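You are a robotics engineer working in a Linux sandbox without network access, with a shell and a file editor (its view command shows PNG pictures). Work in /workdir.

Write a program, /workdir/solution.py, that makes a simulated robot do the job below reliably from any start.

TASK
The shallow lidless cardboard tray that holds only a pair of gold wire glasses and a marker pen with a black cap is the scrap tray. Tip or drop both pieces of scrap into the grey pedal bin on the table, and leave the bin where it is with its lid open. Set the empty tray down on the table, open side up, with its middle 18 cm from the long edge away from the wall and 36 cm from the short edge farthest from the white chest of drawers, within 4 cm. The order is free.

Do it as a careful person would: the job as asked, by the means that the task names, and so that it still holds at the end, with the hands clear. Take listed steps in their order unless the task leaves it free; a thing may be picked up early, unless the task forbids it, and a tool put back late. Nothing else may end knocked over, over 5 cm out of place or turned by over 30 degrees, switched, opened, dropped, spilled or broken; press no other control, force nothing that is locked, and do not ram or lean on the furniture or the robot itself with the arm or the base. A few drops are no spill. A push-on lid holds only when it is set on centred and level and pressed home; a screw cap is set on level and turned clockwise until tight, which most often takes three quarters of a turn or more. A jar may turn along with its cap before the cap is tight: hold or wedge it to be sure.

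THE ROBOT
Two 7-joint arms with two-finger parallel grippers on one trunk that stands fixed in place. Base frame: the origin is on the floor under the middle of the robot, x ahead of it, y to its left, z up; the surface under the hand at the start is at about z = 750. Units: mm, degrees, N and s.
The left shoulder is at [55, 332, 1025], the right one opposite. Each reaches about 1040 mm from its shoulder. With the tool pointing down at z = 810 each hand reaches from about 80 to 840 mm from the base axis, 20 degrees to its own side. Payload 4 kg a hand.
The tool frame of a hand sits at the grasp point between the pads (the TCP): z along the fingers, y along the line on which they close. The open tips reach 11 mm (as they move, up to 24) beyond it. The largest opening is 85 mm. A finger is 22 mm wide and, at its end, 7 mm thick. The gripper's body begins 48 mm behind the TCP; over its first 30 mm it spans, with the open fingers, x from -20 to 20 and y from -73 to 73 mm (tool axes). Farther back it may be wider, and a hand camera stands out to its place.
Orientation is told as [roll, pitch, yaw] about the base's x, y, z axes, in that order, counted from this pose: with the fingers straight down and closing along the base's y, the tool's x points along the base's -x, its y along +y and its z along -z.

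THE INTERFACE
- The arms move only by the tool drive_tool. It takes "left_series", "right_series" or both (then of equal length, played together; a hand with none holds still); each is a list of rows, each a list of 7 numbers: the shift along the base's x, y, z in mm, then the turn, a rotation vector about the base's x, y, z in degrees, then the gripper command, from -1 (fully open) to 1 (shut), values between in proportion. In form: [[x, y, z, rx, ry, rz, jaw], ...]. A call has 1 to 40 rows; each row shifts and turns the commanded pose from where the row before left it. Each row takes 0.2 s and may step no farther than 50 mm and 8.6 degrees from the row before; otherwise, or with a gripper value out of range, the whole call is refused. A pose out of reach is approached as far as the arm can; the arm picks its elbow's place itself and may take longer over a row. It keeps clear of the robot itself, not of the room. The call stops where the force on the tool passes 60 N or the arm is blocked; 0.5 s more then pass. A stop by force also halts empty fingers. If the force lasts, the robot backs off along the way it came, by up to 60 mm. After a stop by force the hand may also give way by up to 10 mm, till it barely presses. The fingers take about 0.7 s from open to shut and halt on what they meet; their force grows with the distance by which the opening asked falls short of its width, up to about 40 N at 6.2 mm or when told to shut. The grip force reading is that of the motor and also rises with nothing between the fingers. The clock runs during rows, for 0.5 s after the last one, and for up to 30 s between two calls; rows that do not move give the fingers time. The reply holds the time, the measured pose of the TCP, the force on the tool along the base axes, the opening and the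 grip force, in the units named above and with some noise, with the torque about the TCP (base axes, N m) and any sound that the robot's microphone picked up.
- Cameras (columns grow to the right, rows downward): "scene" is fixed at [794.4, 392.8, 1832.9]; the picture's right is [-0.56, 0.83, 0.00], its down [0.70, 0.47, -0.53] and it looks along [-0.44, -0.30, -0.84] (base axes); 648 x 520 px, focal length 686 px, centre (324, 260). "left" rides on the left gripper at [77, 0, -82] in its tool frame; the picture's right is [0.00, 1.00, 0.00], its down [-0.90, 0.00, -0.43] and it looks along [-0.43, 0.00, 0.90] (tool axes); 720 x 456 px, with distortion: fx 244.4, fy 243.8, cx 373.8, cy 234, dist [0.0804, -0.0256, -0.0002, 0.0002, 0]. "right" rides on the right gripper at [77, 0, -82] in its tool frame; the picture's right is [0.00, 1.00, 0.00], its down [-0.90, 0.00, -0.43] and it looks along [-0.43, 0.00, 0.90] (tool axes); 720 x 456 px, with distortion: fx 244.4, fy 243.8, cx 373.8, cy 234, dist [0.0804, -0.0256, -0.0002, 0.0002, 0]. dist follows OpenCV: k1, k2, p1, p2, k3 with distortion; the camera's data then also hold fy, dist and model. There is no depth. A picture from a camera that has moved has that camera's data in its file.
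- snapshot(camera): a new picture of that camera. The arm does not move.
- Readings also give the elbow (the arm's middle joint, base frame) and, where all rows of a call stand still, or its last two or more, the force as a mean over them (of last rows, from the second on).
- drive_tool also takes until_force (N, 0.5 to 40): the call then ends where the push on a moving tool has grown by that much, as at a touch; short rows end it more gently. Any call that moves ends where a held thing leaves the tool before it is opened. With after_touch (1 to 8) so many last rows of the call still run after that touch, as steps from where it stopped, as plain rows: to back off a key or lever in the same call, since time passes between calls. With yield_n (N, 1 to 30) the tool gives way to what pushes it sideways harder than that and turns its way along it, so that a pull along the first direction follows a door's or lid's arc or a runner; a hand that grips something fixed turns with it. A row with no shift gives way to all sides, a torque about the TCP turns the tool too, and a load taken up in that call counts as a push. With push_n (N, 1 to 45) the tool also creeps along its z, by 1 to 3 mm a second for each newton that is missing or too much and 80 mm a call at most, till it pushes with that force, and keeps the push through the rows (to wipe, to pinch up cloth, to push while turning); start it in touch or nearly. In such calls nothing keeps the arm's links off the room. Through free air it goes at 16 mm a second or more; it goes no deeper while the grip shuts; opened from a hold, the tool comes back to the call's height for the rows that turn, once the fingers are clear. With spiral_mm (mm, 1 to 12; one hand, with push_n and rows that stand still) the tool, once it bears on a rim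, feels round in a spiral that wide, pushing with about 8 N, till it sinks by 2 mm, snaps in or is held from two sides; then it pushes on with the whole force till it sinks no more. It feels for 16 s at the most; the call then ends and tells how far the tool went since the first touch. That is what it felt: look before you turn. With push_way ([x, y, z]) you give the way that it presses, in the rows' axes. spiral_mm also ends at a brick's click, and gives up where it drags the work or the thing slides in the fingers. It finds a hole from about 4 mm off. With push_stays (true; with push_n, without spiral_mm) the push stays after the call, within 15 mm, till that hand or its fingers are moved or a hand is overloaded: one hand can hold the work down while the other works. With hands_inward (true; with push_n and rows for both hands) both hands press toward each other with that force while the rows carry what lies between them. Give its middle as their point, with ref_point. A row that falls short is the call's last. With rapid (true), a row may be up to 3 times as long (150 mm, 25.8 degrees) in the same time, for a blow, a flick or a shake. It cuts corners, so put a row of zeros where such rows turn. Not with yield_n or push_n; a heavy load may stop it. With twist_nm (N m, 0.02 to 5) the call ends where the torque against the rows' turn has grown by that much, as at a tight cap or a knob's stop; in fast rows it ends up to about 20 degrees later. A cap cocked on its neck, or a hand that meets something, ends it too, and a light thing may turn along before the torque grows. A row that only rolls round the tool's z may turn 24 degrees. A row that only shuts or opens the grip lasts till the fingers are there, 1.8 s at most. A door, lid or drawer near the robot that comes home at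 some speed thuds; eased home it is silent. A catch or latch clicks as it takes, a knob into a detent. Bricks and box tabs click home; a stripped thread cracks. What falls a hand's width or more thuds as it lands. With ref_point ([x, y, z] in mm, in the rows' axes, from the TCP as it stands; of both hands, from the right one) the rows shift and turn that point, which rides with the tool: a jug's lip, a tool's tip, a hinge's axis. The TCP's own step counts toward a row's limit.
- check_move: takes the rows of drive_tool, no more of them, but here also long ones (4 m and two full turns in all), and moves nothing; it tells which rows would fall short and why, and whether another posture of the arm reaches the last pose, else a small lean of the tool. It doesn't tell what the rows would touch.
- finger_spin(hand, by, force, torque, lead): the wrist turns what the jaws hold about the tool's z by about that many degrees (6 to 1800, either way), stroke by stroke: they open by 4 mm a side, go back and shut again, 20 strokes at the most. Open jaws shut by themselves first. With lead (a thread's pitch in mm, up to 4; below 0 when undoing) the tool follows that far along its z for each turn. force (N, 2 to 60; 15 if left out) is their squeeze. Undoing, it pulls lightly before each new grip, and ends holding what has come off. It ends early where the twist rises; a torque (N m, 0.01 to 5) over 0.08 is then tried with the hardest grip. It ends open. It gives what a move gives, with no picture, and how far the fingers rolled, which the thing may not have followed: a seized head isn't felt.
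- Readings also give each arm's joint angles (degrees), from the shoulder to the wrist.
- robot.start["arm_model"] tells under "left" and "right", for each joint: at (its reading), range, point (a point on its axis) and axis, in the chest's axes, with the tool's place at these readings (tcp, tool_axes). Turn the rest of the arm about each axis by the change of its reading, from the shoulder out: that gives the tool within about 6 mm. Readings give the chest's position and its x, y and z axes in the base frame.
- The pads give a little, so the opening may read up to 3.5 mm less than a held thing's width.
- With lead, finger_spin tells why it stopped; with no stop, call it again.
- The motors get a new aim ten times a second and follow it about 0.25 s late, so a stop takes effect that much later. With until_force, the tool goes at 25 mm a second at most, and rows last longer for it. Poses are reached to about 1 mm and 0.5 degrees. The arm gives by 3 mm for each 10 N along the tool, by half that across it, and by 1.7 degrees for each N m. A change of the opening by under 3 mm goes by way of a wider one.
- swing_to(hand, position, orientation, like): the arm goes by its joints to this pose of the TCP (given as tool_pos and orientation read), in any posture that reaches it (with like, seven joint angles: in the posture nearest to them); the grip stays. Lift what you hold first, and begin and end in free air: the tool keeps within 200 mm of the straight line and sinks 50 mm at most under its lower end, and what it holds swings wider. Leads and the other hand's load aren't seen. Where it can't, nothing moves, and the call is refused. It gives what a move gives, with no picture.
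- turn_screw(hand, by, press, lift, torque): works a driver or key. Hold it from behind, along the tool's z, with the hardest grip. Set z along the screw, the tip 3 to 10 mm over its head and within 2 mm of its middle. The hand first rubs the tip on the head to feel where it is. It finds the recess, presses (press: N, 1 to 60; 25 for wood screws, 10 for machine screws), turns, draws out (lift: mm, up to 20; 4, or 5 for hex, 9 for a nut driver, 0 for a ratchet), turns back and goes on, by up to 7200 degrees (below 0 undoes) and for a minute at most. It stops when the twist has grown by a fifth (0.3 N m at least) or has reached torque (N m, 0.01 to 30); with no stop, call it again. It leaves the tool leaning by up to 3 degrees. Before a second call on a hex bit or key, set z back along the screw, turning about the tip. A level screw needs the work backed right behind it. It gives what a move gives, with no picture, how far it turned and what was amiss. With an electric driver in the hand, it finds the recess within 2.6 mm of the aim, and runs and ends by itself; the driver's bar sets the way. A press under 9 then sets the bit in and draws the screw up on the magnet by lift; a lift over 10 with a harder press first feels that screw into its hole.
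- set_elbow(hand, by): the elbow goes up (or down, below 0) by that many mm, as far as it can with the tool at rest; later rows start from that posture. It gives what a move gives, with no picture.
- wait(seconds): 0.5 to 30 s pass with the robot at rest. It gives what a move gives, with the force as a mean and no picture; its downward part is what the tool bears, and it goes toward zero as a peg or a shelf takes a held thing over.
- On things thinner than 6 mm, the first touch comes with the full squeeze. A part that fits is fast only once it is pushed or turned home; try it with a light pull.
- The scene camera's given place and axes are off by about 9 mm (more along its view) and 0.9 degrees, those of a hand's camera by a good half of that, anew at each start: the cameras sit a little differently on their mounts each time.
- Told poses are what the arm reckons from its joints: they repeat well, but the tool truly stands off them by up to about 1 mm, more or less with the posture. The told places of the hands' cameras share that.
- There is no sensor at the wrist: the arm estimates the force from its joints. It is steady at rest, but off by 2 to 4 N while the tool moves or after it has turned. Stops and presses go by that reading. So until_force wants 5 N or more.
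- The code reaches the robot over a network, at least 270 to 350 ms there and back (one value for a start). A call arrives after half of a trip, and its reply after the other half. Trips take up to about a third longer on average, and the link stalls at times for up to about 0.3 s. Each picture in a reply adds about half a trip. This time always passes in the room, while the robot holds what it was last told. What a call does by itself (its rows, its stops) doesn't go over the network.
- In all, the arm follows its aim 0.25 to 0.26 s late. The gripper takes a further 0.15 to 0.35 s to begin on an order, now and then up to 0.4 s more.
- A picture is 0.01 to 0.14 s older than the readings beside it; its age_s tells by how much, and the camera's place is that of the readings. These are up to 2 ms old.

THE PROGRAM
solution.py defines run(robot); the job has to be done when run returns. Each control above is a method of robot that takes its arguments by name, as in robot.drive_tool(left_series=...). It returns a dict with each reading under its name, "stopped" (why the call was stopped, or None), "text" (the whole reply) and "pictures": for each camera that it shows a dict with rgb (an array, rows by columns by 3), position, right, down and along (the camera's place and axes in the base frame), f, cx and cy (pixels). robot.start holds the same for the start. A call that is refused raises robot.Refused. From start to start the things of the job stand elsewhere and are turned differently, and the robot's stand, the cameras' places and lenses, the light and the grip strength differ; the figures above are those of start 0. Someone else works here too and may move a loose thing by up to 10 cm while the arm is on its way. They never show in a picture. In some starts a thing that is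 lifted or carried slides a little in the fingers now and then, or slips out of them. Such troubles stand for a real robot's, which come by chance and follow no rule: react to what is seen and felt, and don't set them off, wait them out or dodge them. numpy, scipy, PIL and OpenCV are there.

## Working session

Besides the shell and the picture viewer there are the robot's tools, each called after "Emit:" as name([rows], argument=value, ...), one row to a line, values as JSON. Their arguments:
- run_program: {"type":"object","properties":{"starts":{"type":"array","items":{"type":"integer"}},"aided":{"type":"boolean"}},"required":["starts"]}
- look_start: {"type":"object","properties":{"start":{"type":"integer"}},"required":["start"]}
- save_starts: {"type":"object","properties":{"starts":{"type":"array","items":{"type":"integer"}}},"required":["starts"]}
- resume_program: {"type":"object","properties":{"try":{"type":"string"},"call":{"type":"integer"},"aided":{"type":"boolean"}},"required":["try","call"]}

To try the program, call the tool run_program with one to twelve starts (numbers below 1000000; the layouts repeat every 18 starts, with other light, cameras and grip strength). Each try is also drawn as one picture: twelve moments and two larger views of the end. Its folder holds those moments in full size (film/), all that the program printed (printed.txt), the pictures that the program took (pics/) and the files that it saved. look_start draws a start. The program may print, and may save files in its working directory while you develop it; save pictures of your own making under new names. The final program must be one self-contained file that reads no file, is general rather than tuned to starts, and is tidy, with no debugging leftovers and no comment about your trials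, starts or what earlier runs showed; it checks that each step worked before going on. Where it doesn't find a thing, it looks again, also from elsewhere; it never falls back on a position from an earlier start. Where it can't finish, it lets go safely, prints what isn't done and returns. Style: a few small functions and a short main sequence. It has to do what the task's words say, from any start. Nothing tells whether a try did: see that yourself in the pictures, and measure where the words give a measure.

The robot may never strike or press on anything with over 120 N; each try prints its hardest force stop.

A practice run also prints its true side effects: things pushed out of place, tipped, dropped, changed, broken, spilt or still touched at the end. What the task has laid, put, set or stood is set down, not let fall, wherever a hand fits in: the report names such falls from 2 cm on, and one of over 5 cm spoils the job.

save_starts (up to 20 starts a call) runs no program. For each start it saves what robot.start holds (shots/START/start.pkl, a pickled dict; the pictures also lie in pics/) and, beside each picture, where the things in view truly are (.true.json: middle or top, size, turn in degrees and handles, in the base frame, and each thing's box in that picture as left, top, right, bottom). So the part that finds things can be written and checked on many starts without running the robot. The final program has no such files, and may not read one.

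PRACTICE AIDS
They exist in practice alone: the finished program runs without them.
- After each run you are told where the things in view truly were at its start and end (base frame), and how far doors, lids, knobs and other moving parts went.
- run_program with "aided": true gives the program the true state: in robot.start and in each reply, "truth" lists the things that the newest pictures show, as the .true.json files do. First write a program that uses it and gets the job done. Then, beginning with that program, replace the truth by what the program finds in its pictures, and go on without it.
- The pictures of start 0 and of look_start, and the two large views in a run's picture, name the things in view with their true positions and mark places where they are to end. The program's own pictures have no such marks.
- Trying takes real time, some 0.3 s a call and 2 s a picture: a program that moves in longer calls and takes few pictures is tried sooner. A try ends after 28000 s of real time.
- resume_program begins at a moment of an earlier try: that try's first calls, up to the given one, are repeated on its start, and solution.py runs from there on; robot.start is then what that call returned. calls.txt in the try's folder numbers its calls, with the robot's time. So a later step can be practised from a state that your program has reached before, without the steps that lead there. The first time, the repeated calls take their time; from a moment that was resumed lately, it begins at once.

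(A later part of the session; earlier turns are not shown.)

View /workdir/runs/002_start1/pics/000_scene.png

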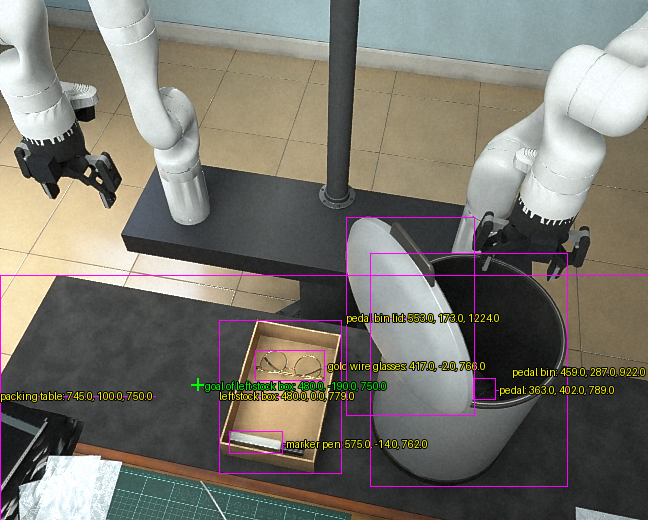

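```bash
cd /workdir; cat > tab.py <<'E'
import json,pickle,sys,numpy as np
for s in [int(a) for a in sys.argv[1:]]:
    T={}
    for c in ('scene','left','right'):
        for t in json.load(open(f'shots/{s}/pics/000_{c}.true.json'))['things']: T[t['name']]=t
    d=pickle.load(open(f'shots/{s}/start.pkl','rb'))
    print('---',s,'cam',d['pictures']['scene']['position'],d['pictures']['scene']['along'],d['pictures']['scene']['f'],'L',d['left_tool_pos'],'R',d['right_tool_pos'],'chest',d['chest position'], d['pictures']['left']['f'])
    for n,t in T.items():
        print('   ',n,{k:v for k,v in t.items() if k not in('name','box','moves','shut_open','handles')})
E
python3 tab.py $(seq 0 17)
python3 -c "
import pickle,numpy as np,cv2
for cam,sc in (('scene',0.5),('left',0.5),('right',0.5)):
    ims=[]
    for s in range(18):
        d=pickle.load(open(f'shots/{s}/start.pkl','rb'))
        im=cv2.resize(d['pictures'][cam]['rgb'][:,:,::-1],None,fx=sc,fy=sc,interpolation=cv2.INTER_AREA)
        cv2.putText(im,str(s),(5,20),0,0.7,(0,0,255),2); ims.append(im)
    ims+= [ims[0]*0]*2
    cv2.imwrite(f'pics/all_{cam}.png',np.vstack([np.hstack(ims[i:i+5]) for i in range(0,20,5)]))
"
```

```text
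--- 0 cam [ 794.4  392.8 1832.9] [-0.4428 -0.3    -0.8449] 686.5 L [373.5, 335.3, 1129.7] R [373.4, -335.2, 1129.2] chest [0.1, 0.0, 1025.0] 244.4
    gold wire glasses {'centre': [417.0, -52.0, 766.0], 'size': [137.0, 49.0, 16.0], 'yaw': -90.0, 'tilt': 5, 'foot_top_z': [752.0, 779.0]}
    marker pen {'centre': [575.0, -64.0, 762.0], 'size': [18.0, 18.0, 128.0], 'yaw': -93.0, 'tilt': 90, 'foot_top_z': [753.0, 771.0]}
    left stock box {'centre': [480.0, -50.0, 779.0], 'size': [166.0, 250.0, 58.0], 'yaw': -90.0, 'tilt': 0, 'foot_top_z': [750.0, 808.0]}
    packing table {'top': [745.0, 50.0, 750.0], 'size': [1280.0, 880.0], 'yaw': -90.0}
    pedal bin lid {'centre': [618.0, 315.0, 1224.0], 'axis': [-0.24, 0.97, 0.0], 'pivot': [595.0, 310.0, 1099.0], 'now': 94.0}
    pedal bin {'centre': [474.0, 280.0, 922.0], 'size': [250.0, 250.0, 345.0], 'yaw': -76.0, 'tilt': 0, 'foot_top_z': [750.0, 1095.0]}
    pedal {'centre': [328.0, 244.0, 789.0], 'axis': [0.24, -0.97, 0.0], 'pivot': [566.0, 303.0, 786.0], 'now': -0.0}
--- 1 cam [ 932.2  152.3 1841.3] [-0.5851 -0.1211 -0.8019] 610.7 L [374.3, 335.6, 1129.4] R [373.4, -335.9, 1129.5] chest [0.1, 0.0, 1024.7] 244.4
    gold wire glasses {'centre': [417.0, -2.0, 766.0], 'size': [137.0, 49.0, 16.0], 'yaw': -90.0, 'tilt': 5, 'foot_top_z': [752.0, 779.0]}
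    marker pen {'centre': [575.0, -14.0, 762.0], 'size': [18.0, 18.0, 128.0], 'yaw': -93.0, 'tilt': 90, 'foot_top_z': [753.0, 771.0]}
    left stock box {'centre': [480.0, 0.0, 779.0], 'size': [166.0, 250.0, 58.0], 'yaw': -90.0, 'tilt': 0, 'foot_top_z': [750.0, 808.0]}
    packing table {'top': [745.0, 100.0, 750.0], 'size': [1280.0, 880.0], 'yaw': -90.0}
    pedal bin lid {'centre': [553.0, 173.0, 1224.0], 'axis': [0.77, 0.64, 0.0], 'pivot': [539.0, 191.0, 1099.0], 'now': 94.0}
    pedal bin {'centre': [459.0, 287.0, 922.0], 'size': [250.0, 250.0, 345.0], 'yaw': -140.0, 'tilt': 0, 'foot_top_z': [750.0, 1095.0]}
    pedal {'centre': [363.0, 402.0, 789.0], 'axis': [-0.77, -0.64, 0.0], 'pivot': [520.0, 214.0, 786.0], 'now': -0.0}
--- 2 cam [1055.5  292.7 1792.7] [-0.5554 -0.2889 -0.7798] 651.6 L [373.6, 335.3, 1129.5] R [373.6, -335.2, 1128.8] chest [-0.0, 0.0, 1024.7] 244.4
    gold wire glasses {'centre': [617.0, -152.0, 766.0], 'size': [137.0, 49.0, 16.0], 'yaw': -90.0, 'tilt': 5, 'foot_top_z': [752.0, 779.0]}
    marker pen {'centre': [775.0, -164.0, 762.0], 'size': [18.0, 18.0, 128.0], 'yaw': -93.0, 'tilt': 90, 'foot_top_z': [753.0, 771.0]}
    left stock box {'centre': [680.0, -150.0, 779.0], 'size': [166.0, 250.0, 58.0], 'yaw': -90.0, 'tilt': 0, 'foot_top_z': [750.0, 808.0]}
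    packing table {'top': [945.0, -50.0, 750.0], 'size': [1280.0, 880.0], 'yaw': -90.0}
    pedal bin lid {'centre': [589.0, 364.0, 1224.0], 'axis': [-0.99, -0.13, 0.0], 'pivot': [592.0, 341.0, 1099.0], 'now': 94.0}
    pedal bin {'centre': [608.0, 217.0, 922.0], 'size': [250.0, 250.0, 345.0], 'yaw': 7.0, 'tilt': 0, 'foot_top_z': [750.0, 1095.0]}
--- 3 cam [ 995.9 -810.  1833.2] [-0.4819  0.6487 -0.589 ] 680.2 L [499.1, 335.3, 1129.3] R [374.0, -336.0, 1129.6] chest [-0.0, 0.0, 1024.8] 244.4
    gold wire glasses {'centre': [417.0, -52.0, 766.0], 'size': [137.0, 49.0, 16.0], 'yaw': -90.0, 'tilt': 5, 'foot_top_z': [752.0, 779.0]}
    bin {'top': [505.0, 301.0, 774.0], 'size': [176.0, 176.0], 'yaw': 97.0}
    marker pen {'centre': [575.0, -64.0, 762.0], 'size': [18.0, 18.0, 128.0], 'yaw': -93.0, 'tilt': 90, 'foot_top_z': [753.0, 771.0]}
    left stock box {'centre': [480.0, -50.0, 779.0], 'size': [166.0, 250.0, 58.0], 'yaw': -90.0, 'tilt': 0, 'foot_top_z': [750.0, 808.0]}
    packing table {'top': [745.0, 50.0, 750.0], 'size': [1280.0, 880.0], 'yaw': -90.0}
    pedal bin lid {'centre': [358.0, 284.0, 1224.0], 'axis': [0.11, -0.99, 0.0], 'pivot': [381.0, 287.0, 1099.0], 'now': 94.0}
    pedal bin {'centre': [505.0, 301.0, 922.0], 'size': [250.0, 250.0, 345.0], 'yaw': 97.0, 'tilt': 0, 'foot_top_z': [750.0, 1095.0]}
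    pedal {'centre': [654.0, 318.0, 789.0], 'axis': [-0.11, 0.99, 0.0], 'pivot': [411.0, 290.0, 786.0], 'now': -0.0}
    lid ear {'centre': [696.0, 466.0, 814.0], 'axis': [0.0, 0.0, 1.0], 'pivot': [696.0, 483.0, 778.0], 'now': 90.0}
    corner tab {'centre': [691.0, 167.0, 804.0], 'axis': [0.13, 0.99, -0.01], 'pivot': [720.0, 267.0, 803.0], 'now': 0.0}
    box near end wall {'centre': [695.0, 214.0, 803.0], 'axis': [0.13, 0.99, -0.01], 'pivot': [718.0, 268.0, 803.0], 'now': 0.0}
    tuck flap {'centre': [775.0, 470.0, 843.0], 'axis': [1.0, 0.0, 0.0], 'pivot': [775.0, 483.0, 843.0], 'now': 90.0}
--- 4 cam [1136.8 -223.4 1578.1] [-0.7974  0.2573 -0.5459] 517.4 L [373.9, 335.1, 1129.6] R [373.8, -336.1, 1129.1] chest [-0.1, 0.1, 1024.8] 244.4
    gold wire glasses {'centre': [417.0, -52.0, 766.0], 'size': [137.0, 49.0, 16.0], 'yaw': -90.0, 'tilt': 5, 'foot_top_z': [752.0, 779.0]}
    marker pen {'centre': [575.0, -64.0, 762.0], 'size': [18.0, 18.0, 128.0], 'yaw': -93.0, 'tilt': 90, 'foot_top_z': [753.0, 771.0]}
    left stock box {'centre': [480.0, -50.0, 779.0], 'size': [166.0, 250.0, 58.0], 'yaw': -90.0, 'tilt': 0, 'foot_top_z': [750.0, 808.0]}
    packing table {'top': [745.0, 50.0, 750.0], 'size': [1280.0, 880.0], 'yaw': -90.0}
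    pedal bin lid {'centre': [491.0, 170.0, 1224.0], 'axis': [1.0, 0.09, 0.0], 'pivot': [489.0, 193.0, 1099.0], 'now': 94.0}
    pedal bin {'centre': [477.0, 317.0, 922.0], 'size': [250.0, 250.0, 345.0], 'yaw': -175.0, 'tilt': 0, 'foot_top_z': [750.0, 1095.0]}
    pedal {'centre': [463.0, 466.0, 789.0], 'axis': [-1.0, -0.09, 0.0], 'pivot': [486.0, 222.0, 786.0], 'now': -0.0}
--- 5 cam [ 516.1 -672.2 1679.5] [-0.163   0.7498 -0.6413] 478.6 L [373.4, 334.9, 1129.9] R [373.5, -336.2, 1129.0] chest [0.3, 0.0, 1024.8] 244.4
    gold wire glasses {'centre': [417.0, -52.0, 766.0], 'size': [137.0, 49.0, 16.0], 'yaw': -90.0, 'tilt': 5, 'foot_top_z': [752.0, 779.0]}
    marker pen {'centre': [575.0, -64.0, 762.0], 'size': [18.0, 18.0, 128.0], 'yaw': -93.0, 'tilt': 90, 'foot_top_z': [753.0, 771.0]}
    left stock box {'centre': [480.0, -50.0, 779.0], 'size': [166.0, 250.0, 58.0], 'yaw': -90.0, 'tilt': 0, 'foot_top_z': [750.0, 808.0]}
    packing table {'top': [745.0, 50.0, 750.0], 'size': [1280.0, 880.0], 'yaw': -90.0}
    pedal bin lid {'centre': [590.0, 149.0, 1224.0], 'axis': [0.44, 0.9, 0.0], 'pivot': [569.0, 159.0, 1099.0], 'now': 94.0}
    pedal bin {'centre': [457.0, 214.0, 922.0], 'size': [250.0, 250.0, 345.0], 'yaw': -116.0, 'tilt': 0, 'foot_top_z': [750.0, 1095.0]}
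    pedal {'centre': [322.0, 280.0, 789.0], 'axis': [-0.44, -0.9, 0.0], 'pivot': [542.0, 172.0, 786.0], 'now': -0.0}
--- 6 cam [ 847.9 -520.7 1711.6] [-0.4895  0.5496 -0.677 ] 461.9 L [373.8, 335.2, 1129.5] R [373.5, -335.9, 1129.1] chest [-0.0, -0.1, 1024.8] 244.4
    gold wire glasses {'centre': [467.0, -102.0, 766.0], 'size': [137.0, 49.0, 16.0], 'yaw': -90.0, 'tilt': 5, 'foot_top_z': [752.0, 779.0]}
    marker pen {'centre': [625.0, -114.0, 762.0], 'size': [18.0, 18.0, 128.0], 'yaw': -93.0, 'tilt': 90, 'foot_top_z': [753.0, 771.0]}
    left stock box {'centre': [530.0, -100.0, 779.0], 'size': [166.0, 250.0, 58.0], 'yaw': -90.0, 'tilt': 0, 'foot_top_z': [750.0, 808.0]}
    packing table {'top': [795.0, 0.0, 750.0], 'size': [1280.0, 880.0], 'yaw': -90.0}
    pedal bin lid {'centre': [628.0, 284.0, 1224.0], 'axis': [-0.01, 1.0, 0.0], 'pivot': [605.0, 284.0, 1099.0], 'now': 94.0}
    pedal bin {'centre': [480.0, 282.0, 922.0], 'size': [250.0, 250.0, 345.0], 'yaw': -89.0, 'tilt': 0, 'foot_top_z': [750.0, 1095.0]}
    pedal {'centre': [330.0, 280.0, 789.0], 'axis': [0.01, -1.0, 0.0], 'pivot': [575.0, 283.0, 786.0], 'now': -0.0}
--- 7 cam [ 997.7 -531.6 1561.2] [-0.6546  0.5258 -0.5432] 462.8 L [373.4, 335.5, 1129.1] R [374.2, -335.6, 1129.6] chest [-0.1, -0.1, 1024.9] 244.4
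    gold wire glasses {'centre': [467.0, -102.0, 766.0], 'size': [137.0, 49.0, 16.0], 'yaw': -90.0, 'tilt': 5, 'foot_top_z': [752.0, 779.0]}
    marker pen {'centre': [625.0, -114.0, 762.0], 'size': [18.0, 18.0, 128.0], 'yaw': -93.0, 'tilt': 90, 'foot_top_z': [753.0, 771.0]}
    left stock box {'centre': [530.0, -100.0, 779.0], 'size': [166.0, 250.0, 58.0], 'yaw': -90.0, 'tilt': 0, 'foot_top_z': [750.0, 808.0]}
    packing table {'top': [795.0, 0.0, 750.0], 'size': [1280.0, 880.0], 'yaw': -90.0}
    pedal bin lid {'centre': [601.0, 233.0, 1224.0], 'axis': [0.11, 0.99, 0.0], 'pivot': [578.0, 236.0, 1099.0], 'now': 94.0}
    pedal bin {'centre': [454.0, 250.0, 922.0], 'size': [250.0, 250.0, 345.0], 'yaw': -97.0, 'tilt': 0, 'foot_top_z': [750.0, 1095.0]}
    pedal {'centre': [305.0, 267.0, 789.0], 'axis': [-0.11, -0.99, 0.0], 'pivot': [548.0, 239.0, 786.0], 'now': -0.0}
--- 8 cam [1064.8 -408.6 1614.5] [-0.6988  0.4178 -0.5806] 493.0 L [373.8, 335.3, 1129.9] R [373.0, -335.4, 1128.9] chest [0.0, 0.1, 1024.7] 244.4
    gold wire glasses {'centre': [467.0, -52.0, 766.0], 'size': [137.0, 49.0, 16.0], 'yaw': -90.0, 'tilt': 5, 'foot_top_z': [752.0, 779.0]}
    marker pen {'centre': [625.0, -64.0, 762.0], 'size': [18.0, 18.0, 128.0], 'yaw': -93.0, 'tilt': 90, 'foot_top_z': [753.0, 771.0]}
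    left stock box {'centre': [530.0, -50.0, 779.0], 'size': [166.0, 250.0, 58.0], 'yaw': -90.0, 'tilt': 0, 'foot_top_z': [750.0, 808.0]}
    packing table {'top': [795.0, 50.0, 750.0], 'size': [1280.0, 880.0], 'yaw': -90.0}
    pedal bin lid {'centre': [500.0, 437.0, 1224.0], 'axis': [-0.99, 0.14, 0.0], 'pivot': [497.0, 414.0, 1099.0], 'now': 94.0}
    pedal bin {'centre': [480.0, 290.0, 922.0], 'size': [250.0, 250.0, 345.0], 'yaw': -8.0, 'tilt': 0, 'foot_top_z': [750.0, 1095.0]}
    pedal {'centre': [460.0, 141.0, 789.0], 'axis': [0.99, -0.14, 0.0], 'pivot': [493.0, 384.0, 786.0], 'now': -0.0}
--- 9 cam [ 876.2  386.5 1772.8] [-0.4661 -0.3902 -0.7941] 714.3 L [485.3, 227.0, 1129.8] R [374.2, -335.2, 1129.5] chest [-0.1, 0.1, 1025.0] 244.4
    gold wire glasses {'centre': [417.0, -102.0, 766.0], 'size': [137.0, 49.0, 16.0], 'yaw': -90.0, 'tilt': 5, 'foot_top_z': [752.0, 779.0]}
    bin {'top': [436.0, 262.0, 774.0], 'size': [176.0, 176.0], 'yaw': 11.0}
    marker pen {'centre': [575.0, -114.0, 762.0], 'size': [18.0, 18.0, 128.0], 'yaw': -93.0, 'tilt': 90, 'foot_top_z': [753.0, 771.0]}
    left stock box {'centre': [480.0, -100.0, 779.0], 'size': [166.0, 250.0, 58.0], 'yaw': -90.0, 'tilt': 0, 'foot_top_z': [750.0, 808.0]}
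    packing table {'top': [745.0, 0.0, 750.0], 'size': [1280.0, 880.0], 'yaw': -90.0}
    pedal bin lid {'centre': [408.0, 407.0, 1224.0], 'axis': [-0.98, -0.19, 0.0], 'pivot': [412.0, 385.0, 1099.0], 'now': 94.0}
    pedal bin {'centre': [436.0, 262.0, 922.0], 'size': [250.0, 250.0, 345.0], 'yaw': 11.0, 'tilt': 0, 'foot_top_z': [750.0, 1095.0]}
    pedal {'centre': [465.0, 115.0, 789.0], 'axis': [0.98, 0.19, 0.0], 'pivot': [418.0, 355.0, 786.0], 'now': -0.0}
    box near end wall {'centre': [695.0, 164.0, 803.0], 'axis': [0.13, 0.99, -0.01], 'pivot': [718.0, 218.0, 803.0], 'now': 0.0}
    corner tab {'centre': [691.0, 117.0, 804.0], 'axis': [0.13, 0.99, -0.01], 'pivot': [720.0, 217.0, 803.0], 'now': 0.0}
    lid ear {'centre': [696.0, 416.0, 814.0], 'axis': [0.0, 0.0, 1.0], 'pivot': [696.0, 433.0, 778.0], 'now': 90.0}
    left temple arm {'centre': [427.0, -106.0, 755.0], 'axis': [1.0, -0.01, 0.04], 'pivot': [433.0, -168.0, 755.0], 'now': 85.0}
--- 10 cam [ 764.4 -609.4 1645.4] [-0.4408  0.6604 -0.6079] 486.3 L [373.4, 335.0, 1129.4] R [373.1, -335.2, 1129.1] chest [-0.2, -0.1, 1024.9] 244.4
    gold wire glasses {'centre': [417.0, -52.0, 766.0], 'size': [137.0, 49.0, 16.0], 'yaw': -90.0, 'tilt': 5, 'foot_top_z': [752.0, 779.0]}
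    marker pen {'centre': [575.0, -64.0, 762.0], 'size': [18.0, 18.0, 128.0], 'yaw': -93.0, 'tilt': 90, 'foot_top_z': [753.0, 771.0]}
    left stock box {'centre': [480.0, -50.0, 779.0], 'size': [166.0, 250.0, 58.0], 'yaw': -90.0, 'tilt': 0, 'foot_top_z': [750.0, 808.0]}
    packing table {'top': [745.0, 50.0, 750.0], 'size': [1280.0, 880.0], 'yaw': -90.0}
    pedal bin lid {'centre': [590.0, 185.0, 1224.0], 'axis': [0.4, 0.92, 0.0], 'pivot': [569.0, 194.0, 1099.0], 'now': 94.0}
    pedal bin {'centre': [454.0, 244.0, 922.0], 'size': [250.0, 250.0, 345.0], 'yaw': -114.0, 'tilt': 0, 'foot_top_z': [750.0, 1095.0]}
    pedal {'centre': [316.0, 304.0, 789.0], 'axis': [-0.4, -0.92, 0.0], 'pivot': [541.0, 206.0, 786.0], 'now': -0.0}
--- 11 cam [ 848.1  703.  1632.3] [-0.488  -0.5885 -0.6446] 591.0 L [374.2, 335.5, 1129.6] R [373.4, -336.0, 1128.9] chest [-0.1, 0.0, 1024.7] 244.4
    gold wire glasses {'centre': [467.0, -2.0, 766.0], 'size': [137.0, 49.0, 16.0], 'yaw': -90.0, 'tilt': 5, 'foot_top_z': [752.0, 779.0]}
    marker pen {'centre': [625.0, -14.0, 762.0], 'size': [18.0, 18.0, 128.0], 'yaw': -93.0, 'tilt': 90, 'foot_top_z': [753.0, 771.0]}
    left stock box {'centre': [530.0, 0.0, 779.0], 'size': [166.0, 250.0, 58.0], 'yaw': -90.0, 'tilt': 0, 'foot_top_z': [750.0, 808.0]}
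    packing table {'top': [795.0, 100.0, 750.0], 'size': [1280.0, 880.0], 'yaw': -90.0}
    pedal bin lid {'centre': [460.0, 489.0, 1224.0], 'axis': [-0.99, -0.11, 0.0], 'pivot': [462.0, 466.0, 1099.0], 'now': 94.0}
    pedal bin {'centre': [476.0, 342.0, 922.0], 'size': [250.0, 250.0, 345.0], 'yaw': 6.0, 'tilt': 0, 'foot_top_z': [750.0, 1095.0]}
    pedal {'centre': [493.0, 193.0, 789.0], 'axis': [0.99, 0.11, 0.0], 'pivot': [465.0, 436.0, 786.0], 'now': -0.0}
--- 12 cam [ 947.1  305.9 1718.4] [-0.6423 -0.2929 -0.7083] 582.0 L [373.8, 335.8, 1129.0] R [373.5, -335.7, 1129.0] chest [-0.1, 0.1, 1024.7] 244.4
    gold wire glasses {'centre': [367.0, -2.0, 766.0], 'size': [137.0, 49.0, 16.0], 'yaw': -90.0, 'tilt': 5, 'foot_top_z': [752.0, 779.0]}
    bin {'top': [420.0, 268.0, 774.0], 'size': [176.0, 176.0], 'yaw': -162.0}
    marker pen {'centre': [525.0, -14.0, 762.0], 'size': [18.0, 18.0, 128.0], 'yaw': -93.0, 'tilt': 90, 'foot_top_z': [753.0, 771.0]}
    left stock box {'centre': [430.0, 0.0, 779.0], 'size': [166.0, 250.0, 58.0], 'yaw': -90.0, 'tilt': 0, 'foot_top_z': [750.0, 808.0]}
    packing table {'top': [695.0, 100.0, 750.0], 'size': [1280.0, 880.0], 'yaw': -90.0}
    pedal bin lid {'centre': [465.0, 127.0, 1224.0], 'axis': [0.95, 0.31, 0.0], 'pivot': [458.0, 149.0, 1099.0], 'now': 94.0}
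    pedal bin {'centre': [420.0, 268.0, 922.0], 'size': [250.0, 250.0, 345.0], 'yaw': -162.0, 'tilt': 0, 'foot_top_z': [750.0, 1095.0]}
    pedal {'centre': [374.0, 411.0, 789.0], 'axis': [-0.95, -0.31, 0.0], 'pivot': [449.0, 178.0, 786.0], 'now': -0.0}
    box near end wall {'centre': [645.0, 264.0, 803.0], 'axis': [0.13, 0.99, -0.01], 'pivot': [668.0, 318.0, 803.0], 'now': 0.0}
    corner tab {'centre': [641.0, 217.0, 804.0], 'axis': [0.13, 0.99, -0.01], 'pivot': [670.0, 317.0, 803.0], 'now': 0.0}
    lid ear {'centre': [662.0, 357.0, 804.0], 'axis': [0.14, 0.99, -0.01], 'pivot': [673.0, 319.0, 805.0], 'now': 0.0}
--- 13 cam [ 888.3  283.  1818.7] [-0.4889 -0.2419 -0.8381] 640.8 L [485.2, 227.2, 1129.9] R [373.7, -335.1, 1129.2] chest [0.1, 0.2, 1024.7] 244.4
    gold wire glasses {'centre': [467.0, -52.0, 766.0], 'size': [137.0, 49.0, 16.0], 'yaw': -90.0, 'tilt': 5, 'foot_top_z': [752.0, 779.0]}
    bin {'top': [547.0, 222.0, 774.0], 'size': [176.0, 176.0], 'yaw': 17.0}
    marker pen {'centre': [625.0, -64.0, 762.0], 'size': [18.0, 18.0, 128.0], 'yaw': -93.0, 'tilt': 90, 'foot_top_z': [753.0, 771.0]}
    left stock box {'centre': [530.0, -50.0, 779.0], 'size': [166.0, 250.0, 58.0], 'yaw': -90.0, 'tilt': 0, 'foot_top_z': [750.0, 808.0]}
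    pedal bin lid {'centre': [504.0, 364.0, 1224.0], 'axis': [-0.96, -0.29, 0.0], 'pivot': [511.0, 342.0, 1099.0], 'now': 94.0}
    pedal bin {'centre': [547.0, 222.0, 922.0], 'size': [250.0, 250.0, 345.0], 'yaw': 17.0, 'tilt': 0, 'foot_top_z': [750.0, 1095.0]}
    pedal {'centre': [590.0, 78.0, 789.0], 'axis': [0.96, 0.29, 0.0], 'pivot': [520.0, 313.0, 786.0], 'now': -0.0}
    box near end wall {'centre': [745.0, 214.0, 803.0], 'axis': [0.13, 0.99, -0.01], 'pivot': [768.0, 268.0, 803.0], 'now': 0.0}
    corner tab {'centre': [754.0, 262.0, 805.0], 'axis': [0.14, 0.99, -0.01], 'pivot': [771.0, 269.0, 805.0], 'now': 0.0}
    lid ear {'centre': [762.0, 307.0, 804.0], 'axis': [0.14, 0.99, -0.01], 'pivot': [773.0, 269.0, 805.0], 'now': 0.0}
--- 14 cam [ 867.7  499.8 1758. ] [-0.4393 -0.4588 -0.7724] 691.3 L [485.2, 227.4, 1129.2] R [373.6, -335.5, 1128.9] chest [0.1, -0.1, 1024.8] 244.4
    gold wire glasses {'centre': [467.0, -52.0, 766.0], 'size': [137.0, 49.0, 16.0], 'yaw': -90.0, 'tilt': 5, 'foot_top_z': [752.0, 779.0]}
    bin {'top': [515.0, 268.0, 774.0], 'size': [176.0, 176.0], 'yaw': 60.0}
    marker pen {'centre': [625.0, -64.0, 762.0], 'size': [18.0, 18.0, 128.0], 'yaw': -93.0, 'tilt': 90, 'foot_top_z': [753.0, 771.0]}
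    left stock box {'centre': [530.0, -50.0, 779.0], 'size': [166.0, 250.0, 58.0], 'yaw': -90.0, 'tilt': 0, 'foot_top_z': [750.0, 808.0]}
    packing table {'top': [795.0, 50.0, 750.0], 'size': [1280.0, 880.0], 'yaw': -90.0}
    pedal bin lid {'centre': [387.0, 341.0, 1224.0], 'axis': [-0.5, -0.87, 0.0], 'pivot': [406.0, 330.0, 1099.0], 'now': 94.0}
    pedal bin {'centre': [515.0, 268.0, 922.0], 'size': [250.0, 250.0, 345.0], 'yaw': 60.0, 'tilt': 0, 'foot_top_z': [750.0, 1095.0]}
    pedal {'centre': [645.0, 194.0, 789.0], 'axis': [0.5, 0.87, 0.0], 'pivot': [432.0, 315.0, 786.0], 'now': -0.0}
    box near end wall {'centre': [745.0, 214.0, 803.0], 'axis': [0.13, 0.99, -0.01], 'pivot': [768.0, 268.0, 803.0], 'now': 0.0}
    corner tab {'centre': [754.0, 262.0, 805.0], 'axis': [0.14, 0.99, -0.01], 'pivot': [771.0, 269.0, 805.0], 'now': 0.0}
    lid ear {'centre': [762.0, 307.0, 804.0], 'axis': [0.14, 0.99, -0.01], 'pivot': [773.0, 269.0, 805.0], 'now': 0.0}
--- 15 cam [1117.7  192.2 1712.7] [-0.7138 -0.1426 -0.6856] 653.9 L [374.1, 334.9, 1129.2] R [373.8, -335.4, 1129.5] chest [-0.1, -0.0, 1024.7] 244.4
    gold wire glasses {'centre': [467.0, -2.0, 766.0], 'size': [137.0, 49.0, 16.0], 'yaw': -90.0, 'tilt': 5, 'foot_top_z': [752.0, 779.0]}
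    marker pen {'centre': [625.0, -14.0, 762.0], 'size': [18.0, 18.0, 128.0], 'yaw': -93.0, 'tilt': 90, 'foot_top_z': [753.0, 771.0]}
    left stock box {'centre': [530.0, 0.0, 779.0], 'size': [166.0, 250.0, 58.0], 'yaw': -90.0, 'tilt': 0, 'foot_top_z': [750.0, 808.0]}
    packing table {'top': [795.0, 100.0, 750.0], 'size': [1280.0, 880.0], 'yaw': -90.0}
    pedal bin lid {'centre': [506.0, 160.0, 1224.0], 'axis': [0.98, 0.2, 0.0], 'pivot': [502.0, 183.0, 1099.0], 'now': 94.0}
    pedal bin {'centre': [477.0, 305.0, 922.0], 'size': [250.0, 250.0, 345.0], 'yaw': -169.0, 'tilt': 0, 'foot_top_z': [750.0, 1095.0]}
    pedal {'centre': [447.0, 452.0, 789.0], 'axis': [-0.98, -0.2, 0.0], 'pivot': [496.0, 212.0, 786.0], 'now': -0.0}
--- 16 cam [ 874.7  425.6 1783.3] [-0.5383 -0.3309 -0.775 ] 627.8 L [374.1, 335.6, 1129.2] R [373.6, -334.7, 1129.6] chest [-0.0, -0.1, 1024.7] 244.4
    gold wire glasses {'centre': [367.0, -2.0, 766.0], 'size': [137.0, 49.0, 16.0], 'yaw': -90.0, 'tilt': 5, 'foot_top_z': [752.0, 779.0]}
    bin {'top': [431.0, 344.0, 774.0], 'size': [176.0, 176.0], 'yaw': -20.0}
    marker pen {'centre': [525.0, -14.0, 762.0], 'size': [18.0, 18.0, 128.0], 'yaw': -93.0, 'tilt': 90, 'foot_top_z': [753.0, 771.0]}
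    left stock box {'centre': [430.0, 0.0, 779.0], 'size': [166.0, 250.0, 58.0], 'yaw': -90.0, 'tilt': 0, 'foot_top_z': [750.0, 808.0]}
    packing table {'top': [695.0, 100.0, 750.0], 'size': [1280.0, 880.0], 'yaw': -90.0}
    pedal bin lid {'centre': [480.0, 483.0, 1224.0], 'axis': [-0.94, 0.33, 0.0], 'pivot': [473.0, 462.0, 1099.0], 'now': 94.0}
    pedal bin {'centre': [431.0, 344.0, 922.0], 'size': [250.0, 250.0, 345.0], 'yaw': -20.0, 'tilt': 0, 'foot_top_z': [750.0, 1095.0]}
    pedal {'centre': [381.0, 203.0, 789.0], 'axis': [0.94, -0.33, 0.0], 'pivot': [463.0, 434.0, 786.0], 'now': -0.0}
    box near end wall {'centre': [645.0, 264.0, 803.0], 'axis': [0.13, 0.99, -0.01], 'pivot': [668.0, 318.0, 803.0], 'now': 0.0}
    corner tab {'centre': [641.0, 217.0, 804.0], 'axis': [0.13, 0.99, -0.01], 'pivot': [670.0, 317.0, 803.0], 'now': 0.0}
    lid ear {'centre': [662.0, 357.0, 804.0], 'axis': [0.14, 0.99, -0.01], 'pivot': [673.0, 319.0, 805.0], 'now': 0.0}
--- 17 cam [ 909.5  151.1 1805.4] [-0.6037 -0.1303 -0.7865] 597.2 L [373.9, 335.1, 1129.1] R [373.3, -335.9, 1129.0] chest [0.0, -0.1, 1024.8] 244.4
    gold wire glasses {'centre': [367.0, -52.0, 766.0], 'size': [137.0, 49.0, 16.0], 'yaw': -90.0, 'tilt': 5, 'foot_top_z': [752.0, 779.0]}
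    bin {'top': [438.0, 280.0, 774.0], 'size': [176.0, 176.0], 'yaw': -107.0}
    marker pen {'centre': [525.0, -64.0, 762.0], 'size': [18.0, 18.0, 128.0], 'yaw': -93.0, 'tilt': 90, 'foot_top_z': [753.0, 771.0]}
    left stock box {'centre': [430.0, -50.0, 779.0], 'size': [166.0, 250.0, 58.0], 'yaw': -90.0, 'tilt': 0, 'foot_top_z': [750.0, 808.0]}
    packing table {'top': [695.0, 50.0, 750.0], 'size': [1280.0, 880.0], 'yaw': -90.0}
    pedal bin lid {'centre': [579.0, 236.0, 1224.0], 'axis': [0.3, 0.95, 0.0], 'pivot': [557.0, 243.0, 1099.0], 'now': 94.0}
    pedal bin {'centre': [438.0, 280.0, 922.0], 'size': [250.0, 250.0, 345.0], 'yaw': -107.0, 'tilt': 0, 'foot_top_z': [750.0, 1095.0]}
    pedal {'centre': [295.0, 325.0, 789.0], 'axis': [-0.3, -0.95, 0.0], 'pivot': [529.0, 252.0, 786.0], 'now': -0.0}
    corner tab {'centre': [654.0, 262.0, 805.0], 'axis': [0.14, 0.99, -0.01], 'pivot': [671.0, 269.0, 805.0], 'now': 0.0}
    lid ear {'centre': [662.0, 307.0, 804.0], 'axis': [0.14, 0.99, -0.01], 'pivot': [673.0, 269.0, 805.0], 'now': 0.0}
    box near end wall {'centre': [645.0, 214.0, 803.0], 'axis': [0.13, 0.99, -0.01], 'pivot': [668.0, 268.0, 803.0], 'now': 0.0}
```

View /workdir/pics/all_scene.png

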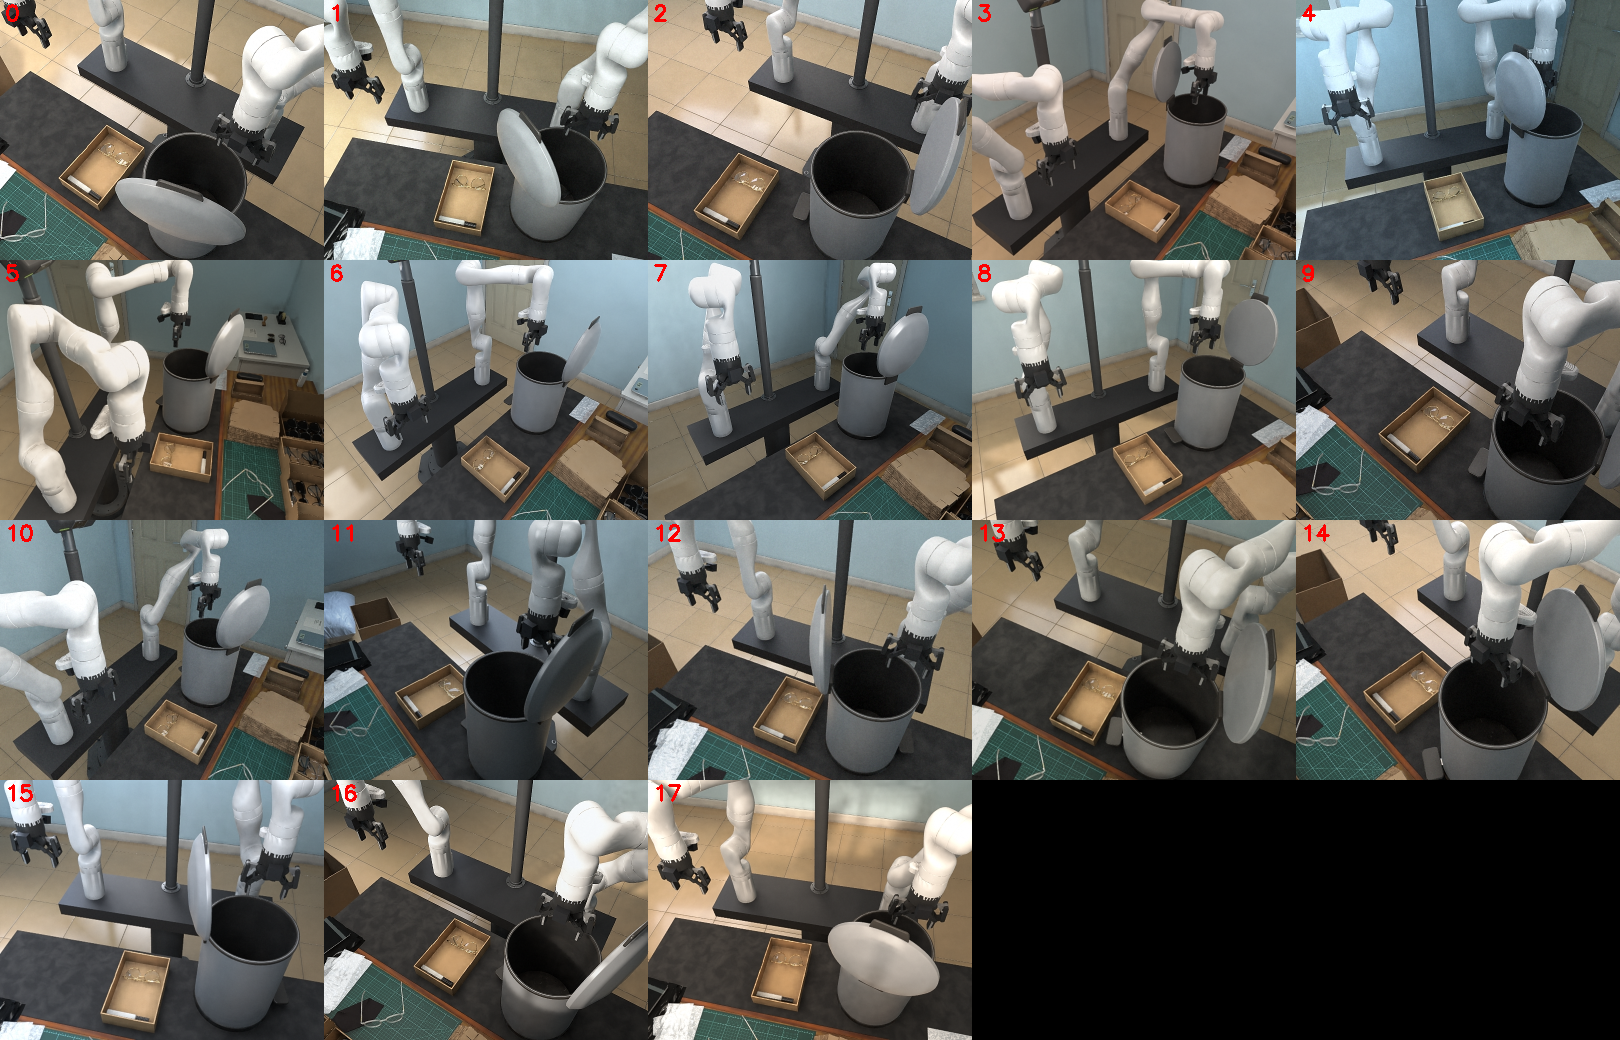

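View /workdir/pics/all_right.png

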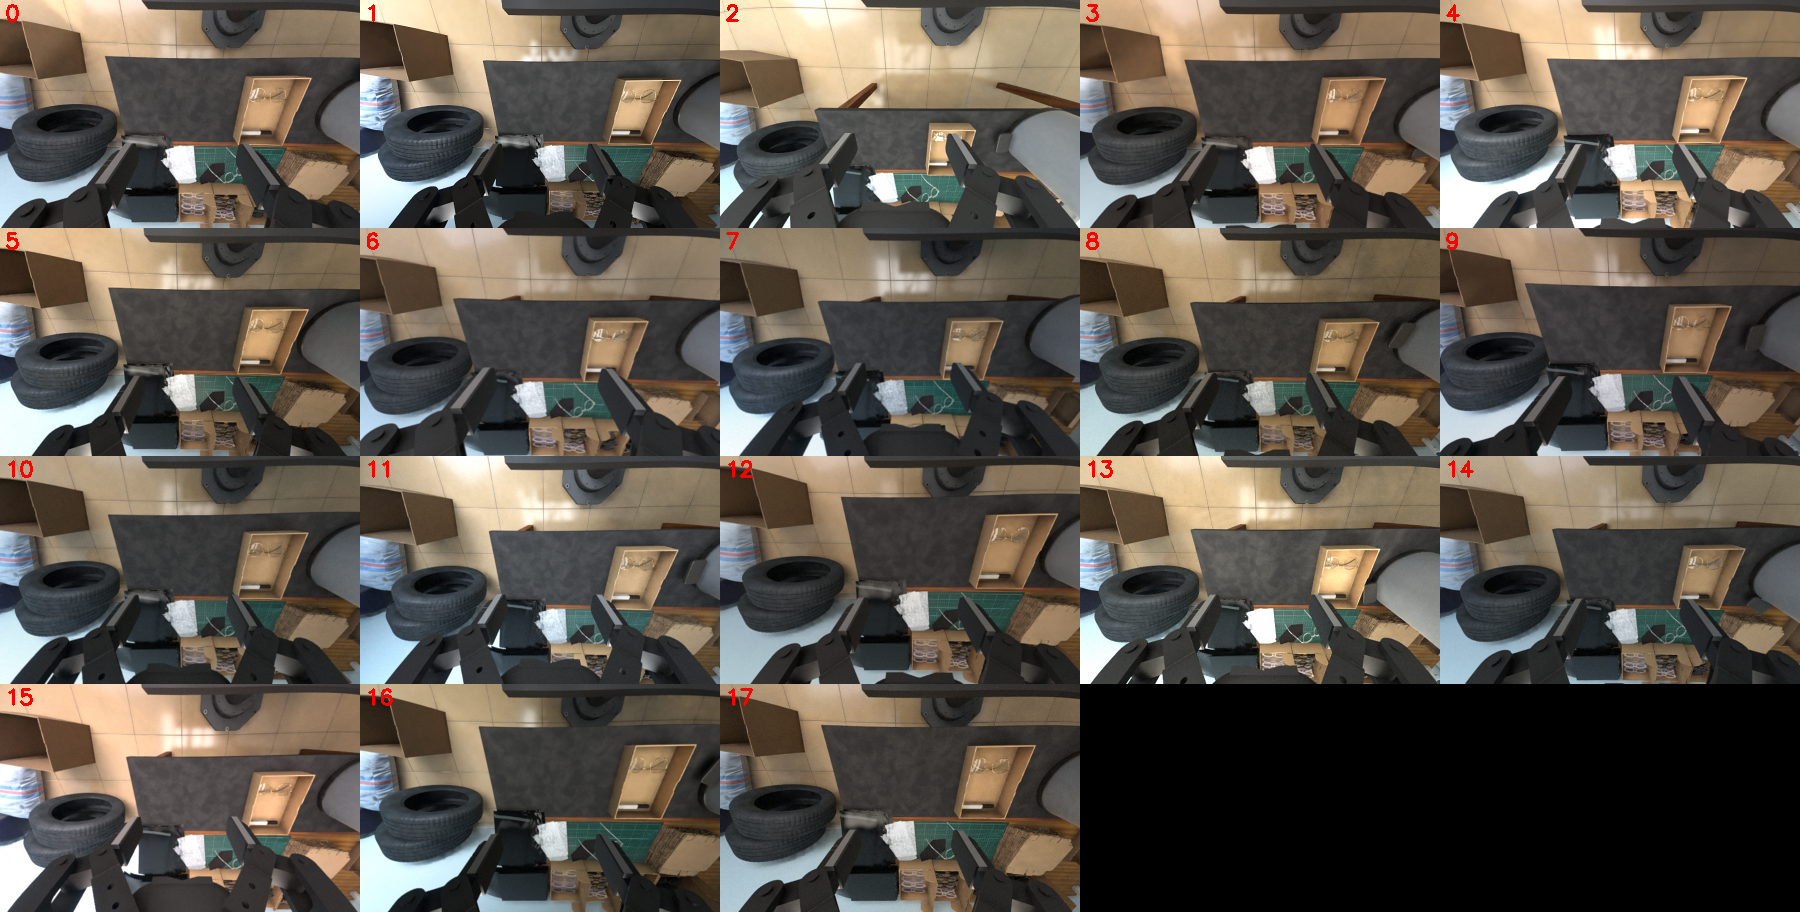

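View /workdir/pics/all_left.png

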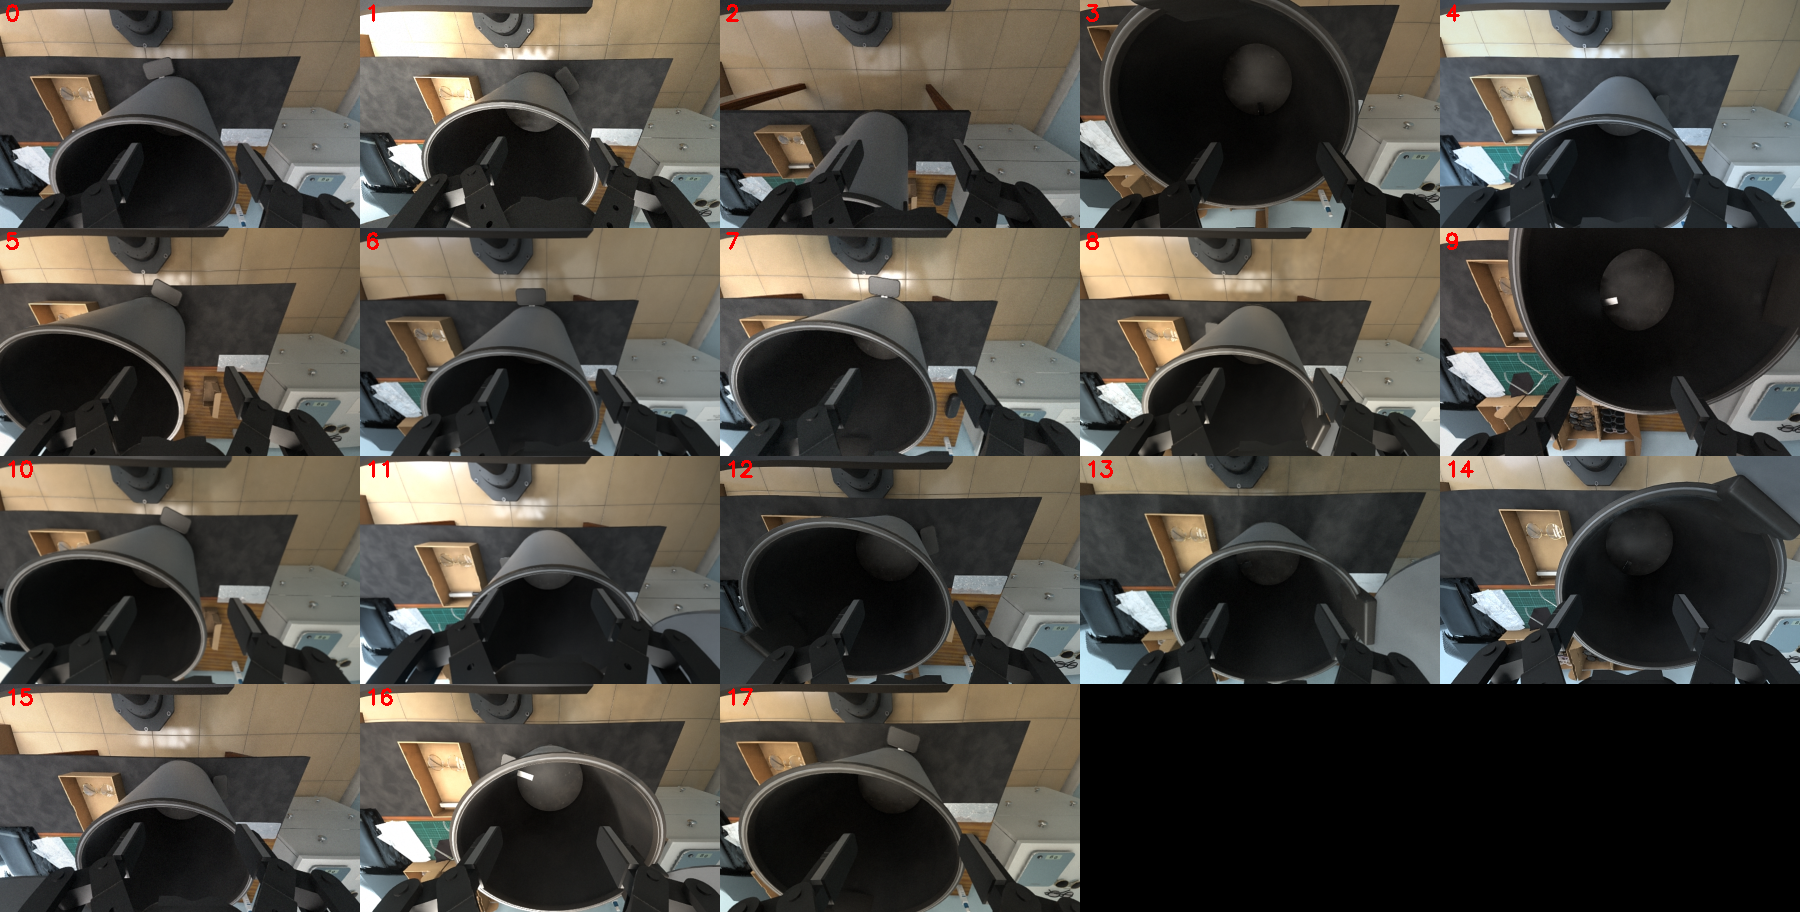

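```bash
cd /workdir; python3 -c "
import pickle,numpy as np,cv2
from scipy.spatial.transform import Rotation as Ro
np.set_printoptions(precision=2,suppress=True)
for s in range(18):
    d=pickle.load(open(f'shots/{s}/start.pkl','rb'))
    o=[]
    for h in ('left','right'):
        R=Ro.from_euler('xyz',d[h+'_orientation'],degrees=True).as_matrix()@np.diag([-1,1,-1])
        p=d['pictures'][h]
        o+= [R.T@(p['position']-d[h+'_tool_pos']), R.T@p['along']]
    print(s,*o,p['f'],p['cx'],p['cy'],d['pictures']['scene']['rgb'].shape, 'dist' in d['pictures']['scene'], d['left_elbow'])
ims=[]
for s in (3,14,9,6):
    d=pickle.load(open(f'shots/{s}/start.pkl','rb')); ims.append(d['pictures']['scene']['rgb'][:,:,::-1])
cv2.imwrite('pics/a.png',np.vstack([np.hstack(ims[:2]),np.hstack(ims[2:])]))
"
```

```text
0 [ 76.6   -0.33 -81.9 ] [-0.43  0.    0.9 ] [ 75.9    0.73 -82.2 ] [-0.43 -0.    0.9 ] 244.4 373.8 234.0 (520, 648, 3) False [112.9, 507.8, 1403.2]
1 [ 76.96  -0.14 -82.03] [-0.43  0.    0.9 ] [ 75.9   -0.03 -82.1 ] [-0.43  0.    0.9 ] 244.4 373.8 234.0 (520, 648, 3) False [113.1, 508.0, 1402.2]
2 [ 77.26   0.1  -82.03] [-0.43  0.    0.9 ] [ 77.6  -0.9 -82.2] [-0.43  0.    0.9 ] 244.4 373.8 234.0 (520, 648, 3) False [143.0, 541.1, 1380.1]
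3 [ 76.9   0.2 -82.2] [-0.43 -0.    0.9 ] [ 77.42   0.28 -81.97] [-0.43 -0.    0.9 ] 244.4 373.8 234.0 (520, 648, 3) False [201.0, 432.0, 1407.8]
4 [ 76.76   0.64 -82.33] [-0.43 -0.    0.9 ] [ 77.96   0.51 -82.34] [-0.43  0.    0.9 ] 244.4 373.8 234.0 (520, 648, 3) False [104.9, 173.0, 1412.8]
5 [ 77.     0.34 -82.  ] [-0.43  0.    0.9 ] [ 77.2  -0.6 -82. ] [-0.43  0.    0.9 ] 244.4 373.8 234.0 (520, 648, 3) False [99.1, 181.9, 1417.0]
6 [ 76.76   0.37 -82.33] [-0.43  0.    0.9 ] [ 78.1    0.64 -82.1 ] [-0.43  0.    0.9 ] 244.4 373.8 234.0 (520, 648, 3) False [83.1, 213.9, 1429.0]
7 [ 76.3  -0.4 -82.4] [-0.43 -0.    0.9 ] [ 76.31   0.66 -82.17] [-0.43  0.    0.9 ] 244.4 373.8 234.0 (520, 648, 3) False [149.0, 546.0, 1374.0]
8 [ 77.26   0.2  -82.13] [-0.43  0.    0.9 ] [ 77.5   -1.   -82.41] [-0.43 -0.    0.9 ] 244.4 373.8 234.0 (520, 648, 3) False [83.9, 214.0, 1429.0]
9 [ 77.3    0.13 -82.  ] [-0.43 -0.    0.9 ] [ 77.26  -1.11 -81.93] [-0.43 -0.    0.9 ] 244.4 373.8 234.0 (520, 648, 3) False [225.0, 400.8, 1405.0]
10 [ 77.4    0.04 -81.8 ] [-0.43  0.    0.9 ] [ 76.94  -1.   -81.87] [-0.43  0.    0.9 ] 244.4 373.8 234.0 (520, 648, 3) False [168.1, 559.0, 1361.2]
11 [ 77.76   0.2  -81.54] [-0.43  0.    0.9 ] [ 77.7    0.84 -82.  ] [-0.43 -0.    0.9 ] 244.4 373.8 234.0 (520, 648, 3) False [101.2, 178.9, 1416.0]
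12 [ 77.4   -0.16 -82.1 ] [-0.43 -0.    0.9 ] [ 76.9   -0.94 -82.  ] [-0.43  0.    0.9 ] 244.4 373.8 234.0 (520, 648, 3) False [112.8, 507.9, 1403.1]
13 [ 76.9   -0.37 -81.8 ] [-0.43  0.    0.9 ] [ 76.06  -0.7  -82.13] [-0.43  0.    0.9 ] 244.4 373.8 234.0 (520, 648, 3) False [214.9, 384.9, 1412.2]
14 [ 77.6   -0.06 -82.5 ] [-0.43 -0.    0.9 ] [ 76.8   -1.23 -82.3 ] [-0.43  0.    0.9 ] 244.4 373.8 234.0 (520, 648, 3) False [200.0, 357.0, 1421.0]
15 [ 77.16  -0.28 -82.23] [-0.43 -0.    0.9 ] [ 76.3  -0.9 -82. ] [-0.43 -0.    0.9 ] 244.4 373.8 234.0 (520, 648, 3) False [91.9, 196.0, 1423.2]
16 [ 76.86  -0.27 -82.03] [-0.43 -0.    0.9 ] [ 75.96   0.53 -81.83] [-0.43  0.    0.9 ] 244.4 373.8 234.0 (520, 648, 3) False [161.9, 556.1, 1365.1]
17 [ 77.3   -0.19 -81.9 ] [-0.43 -0.    0.9 ] [ 76.44  -0.29 -81.77] [-0.43 -0.    0.9 ] 244.4 373.8 234.0 (520, 648, 3) False [137.0, 534.9, 1384.0]
```

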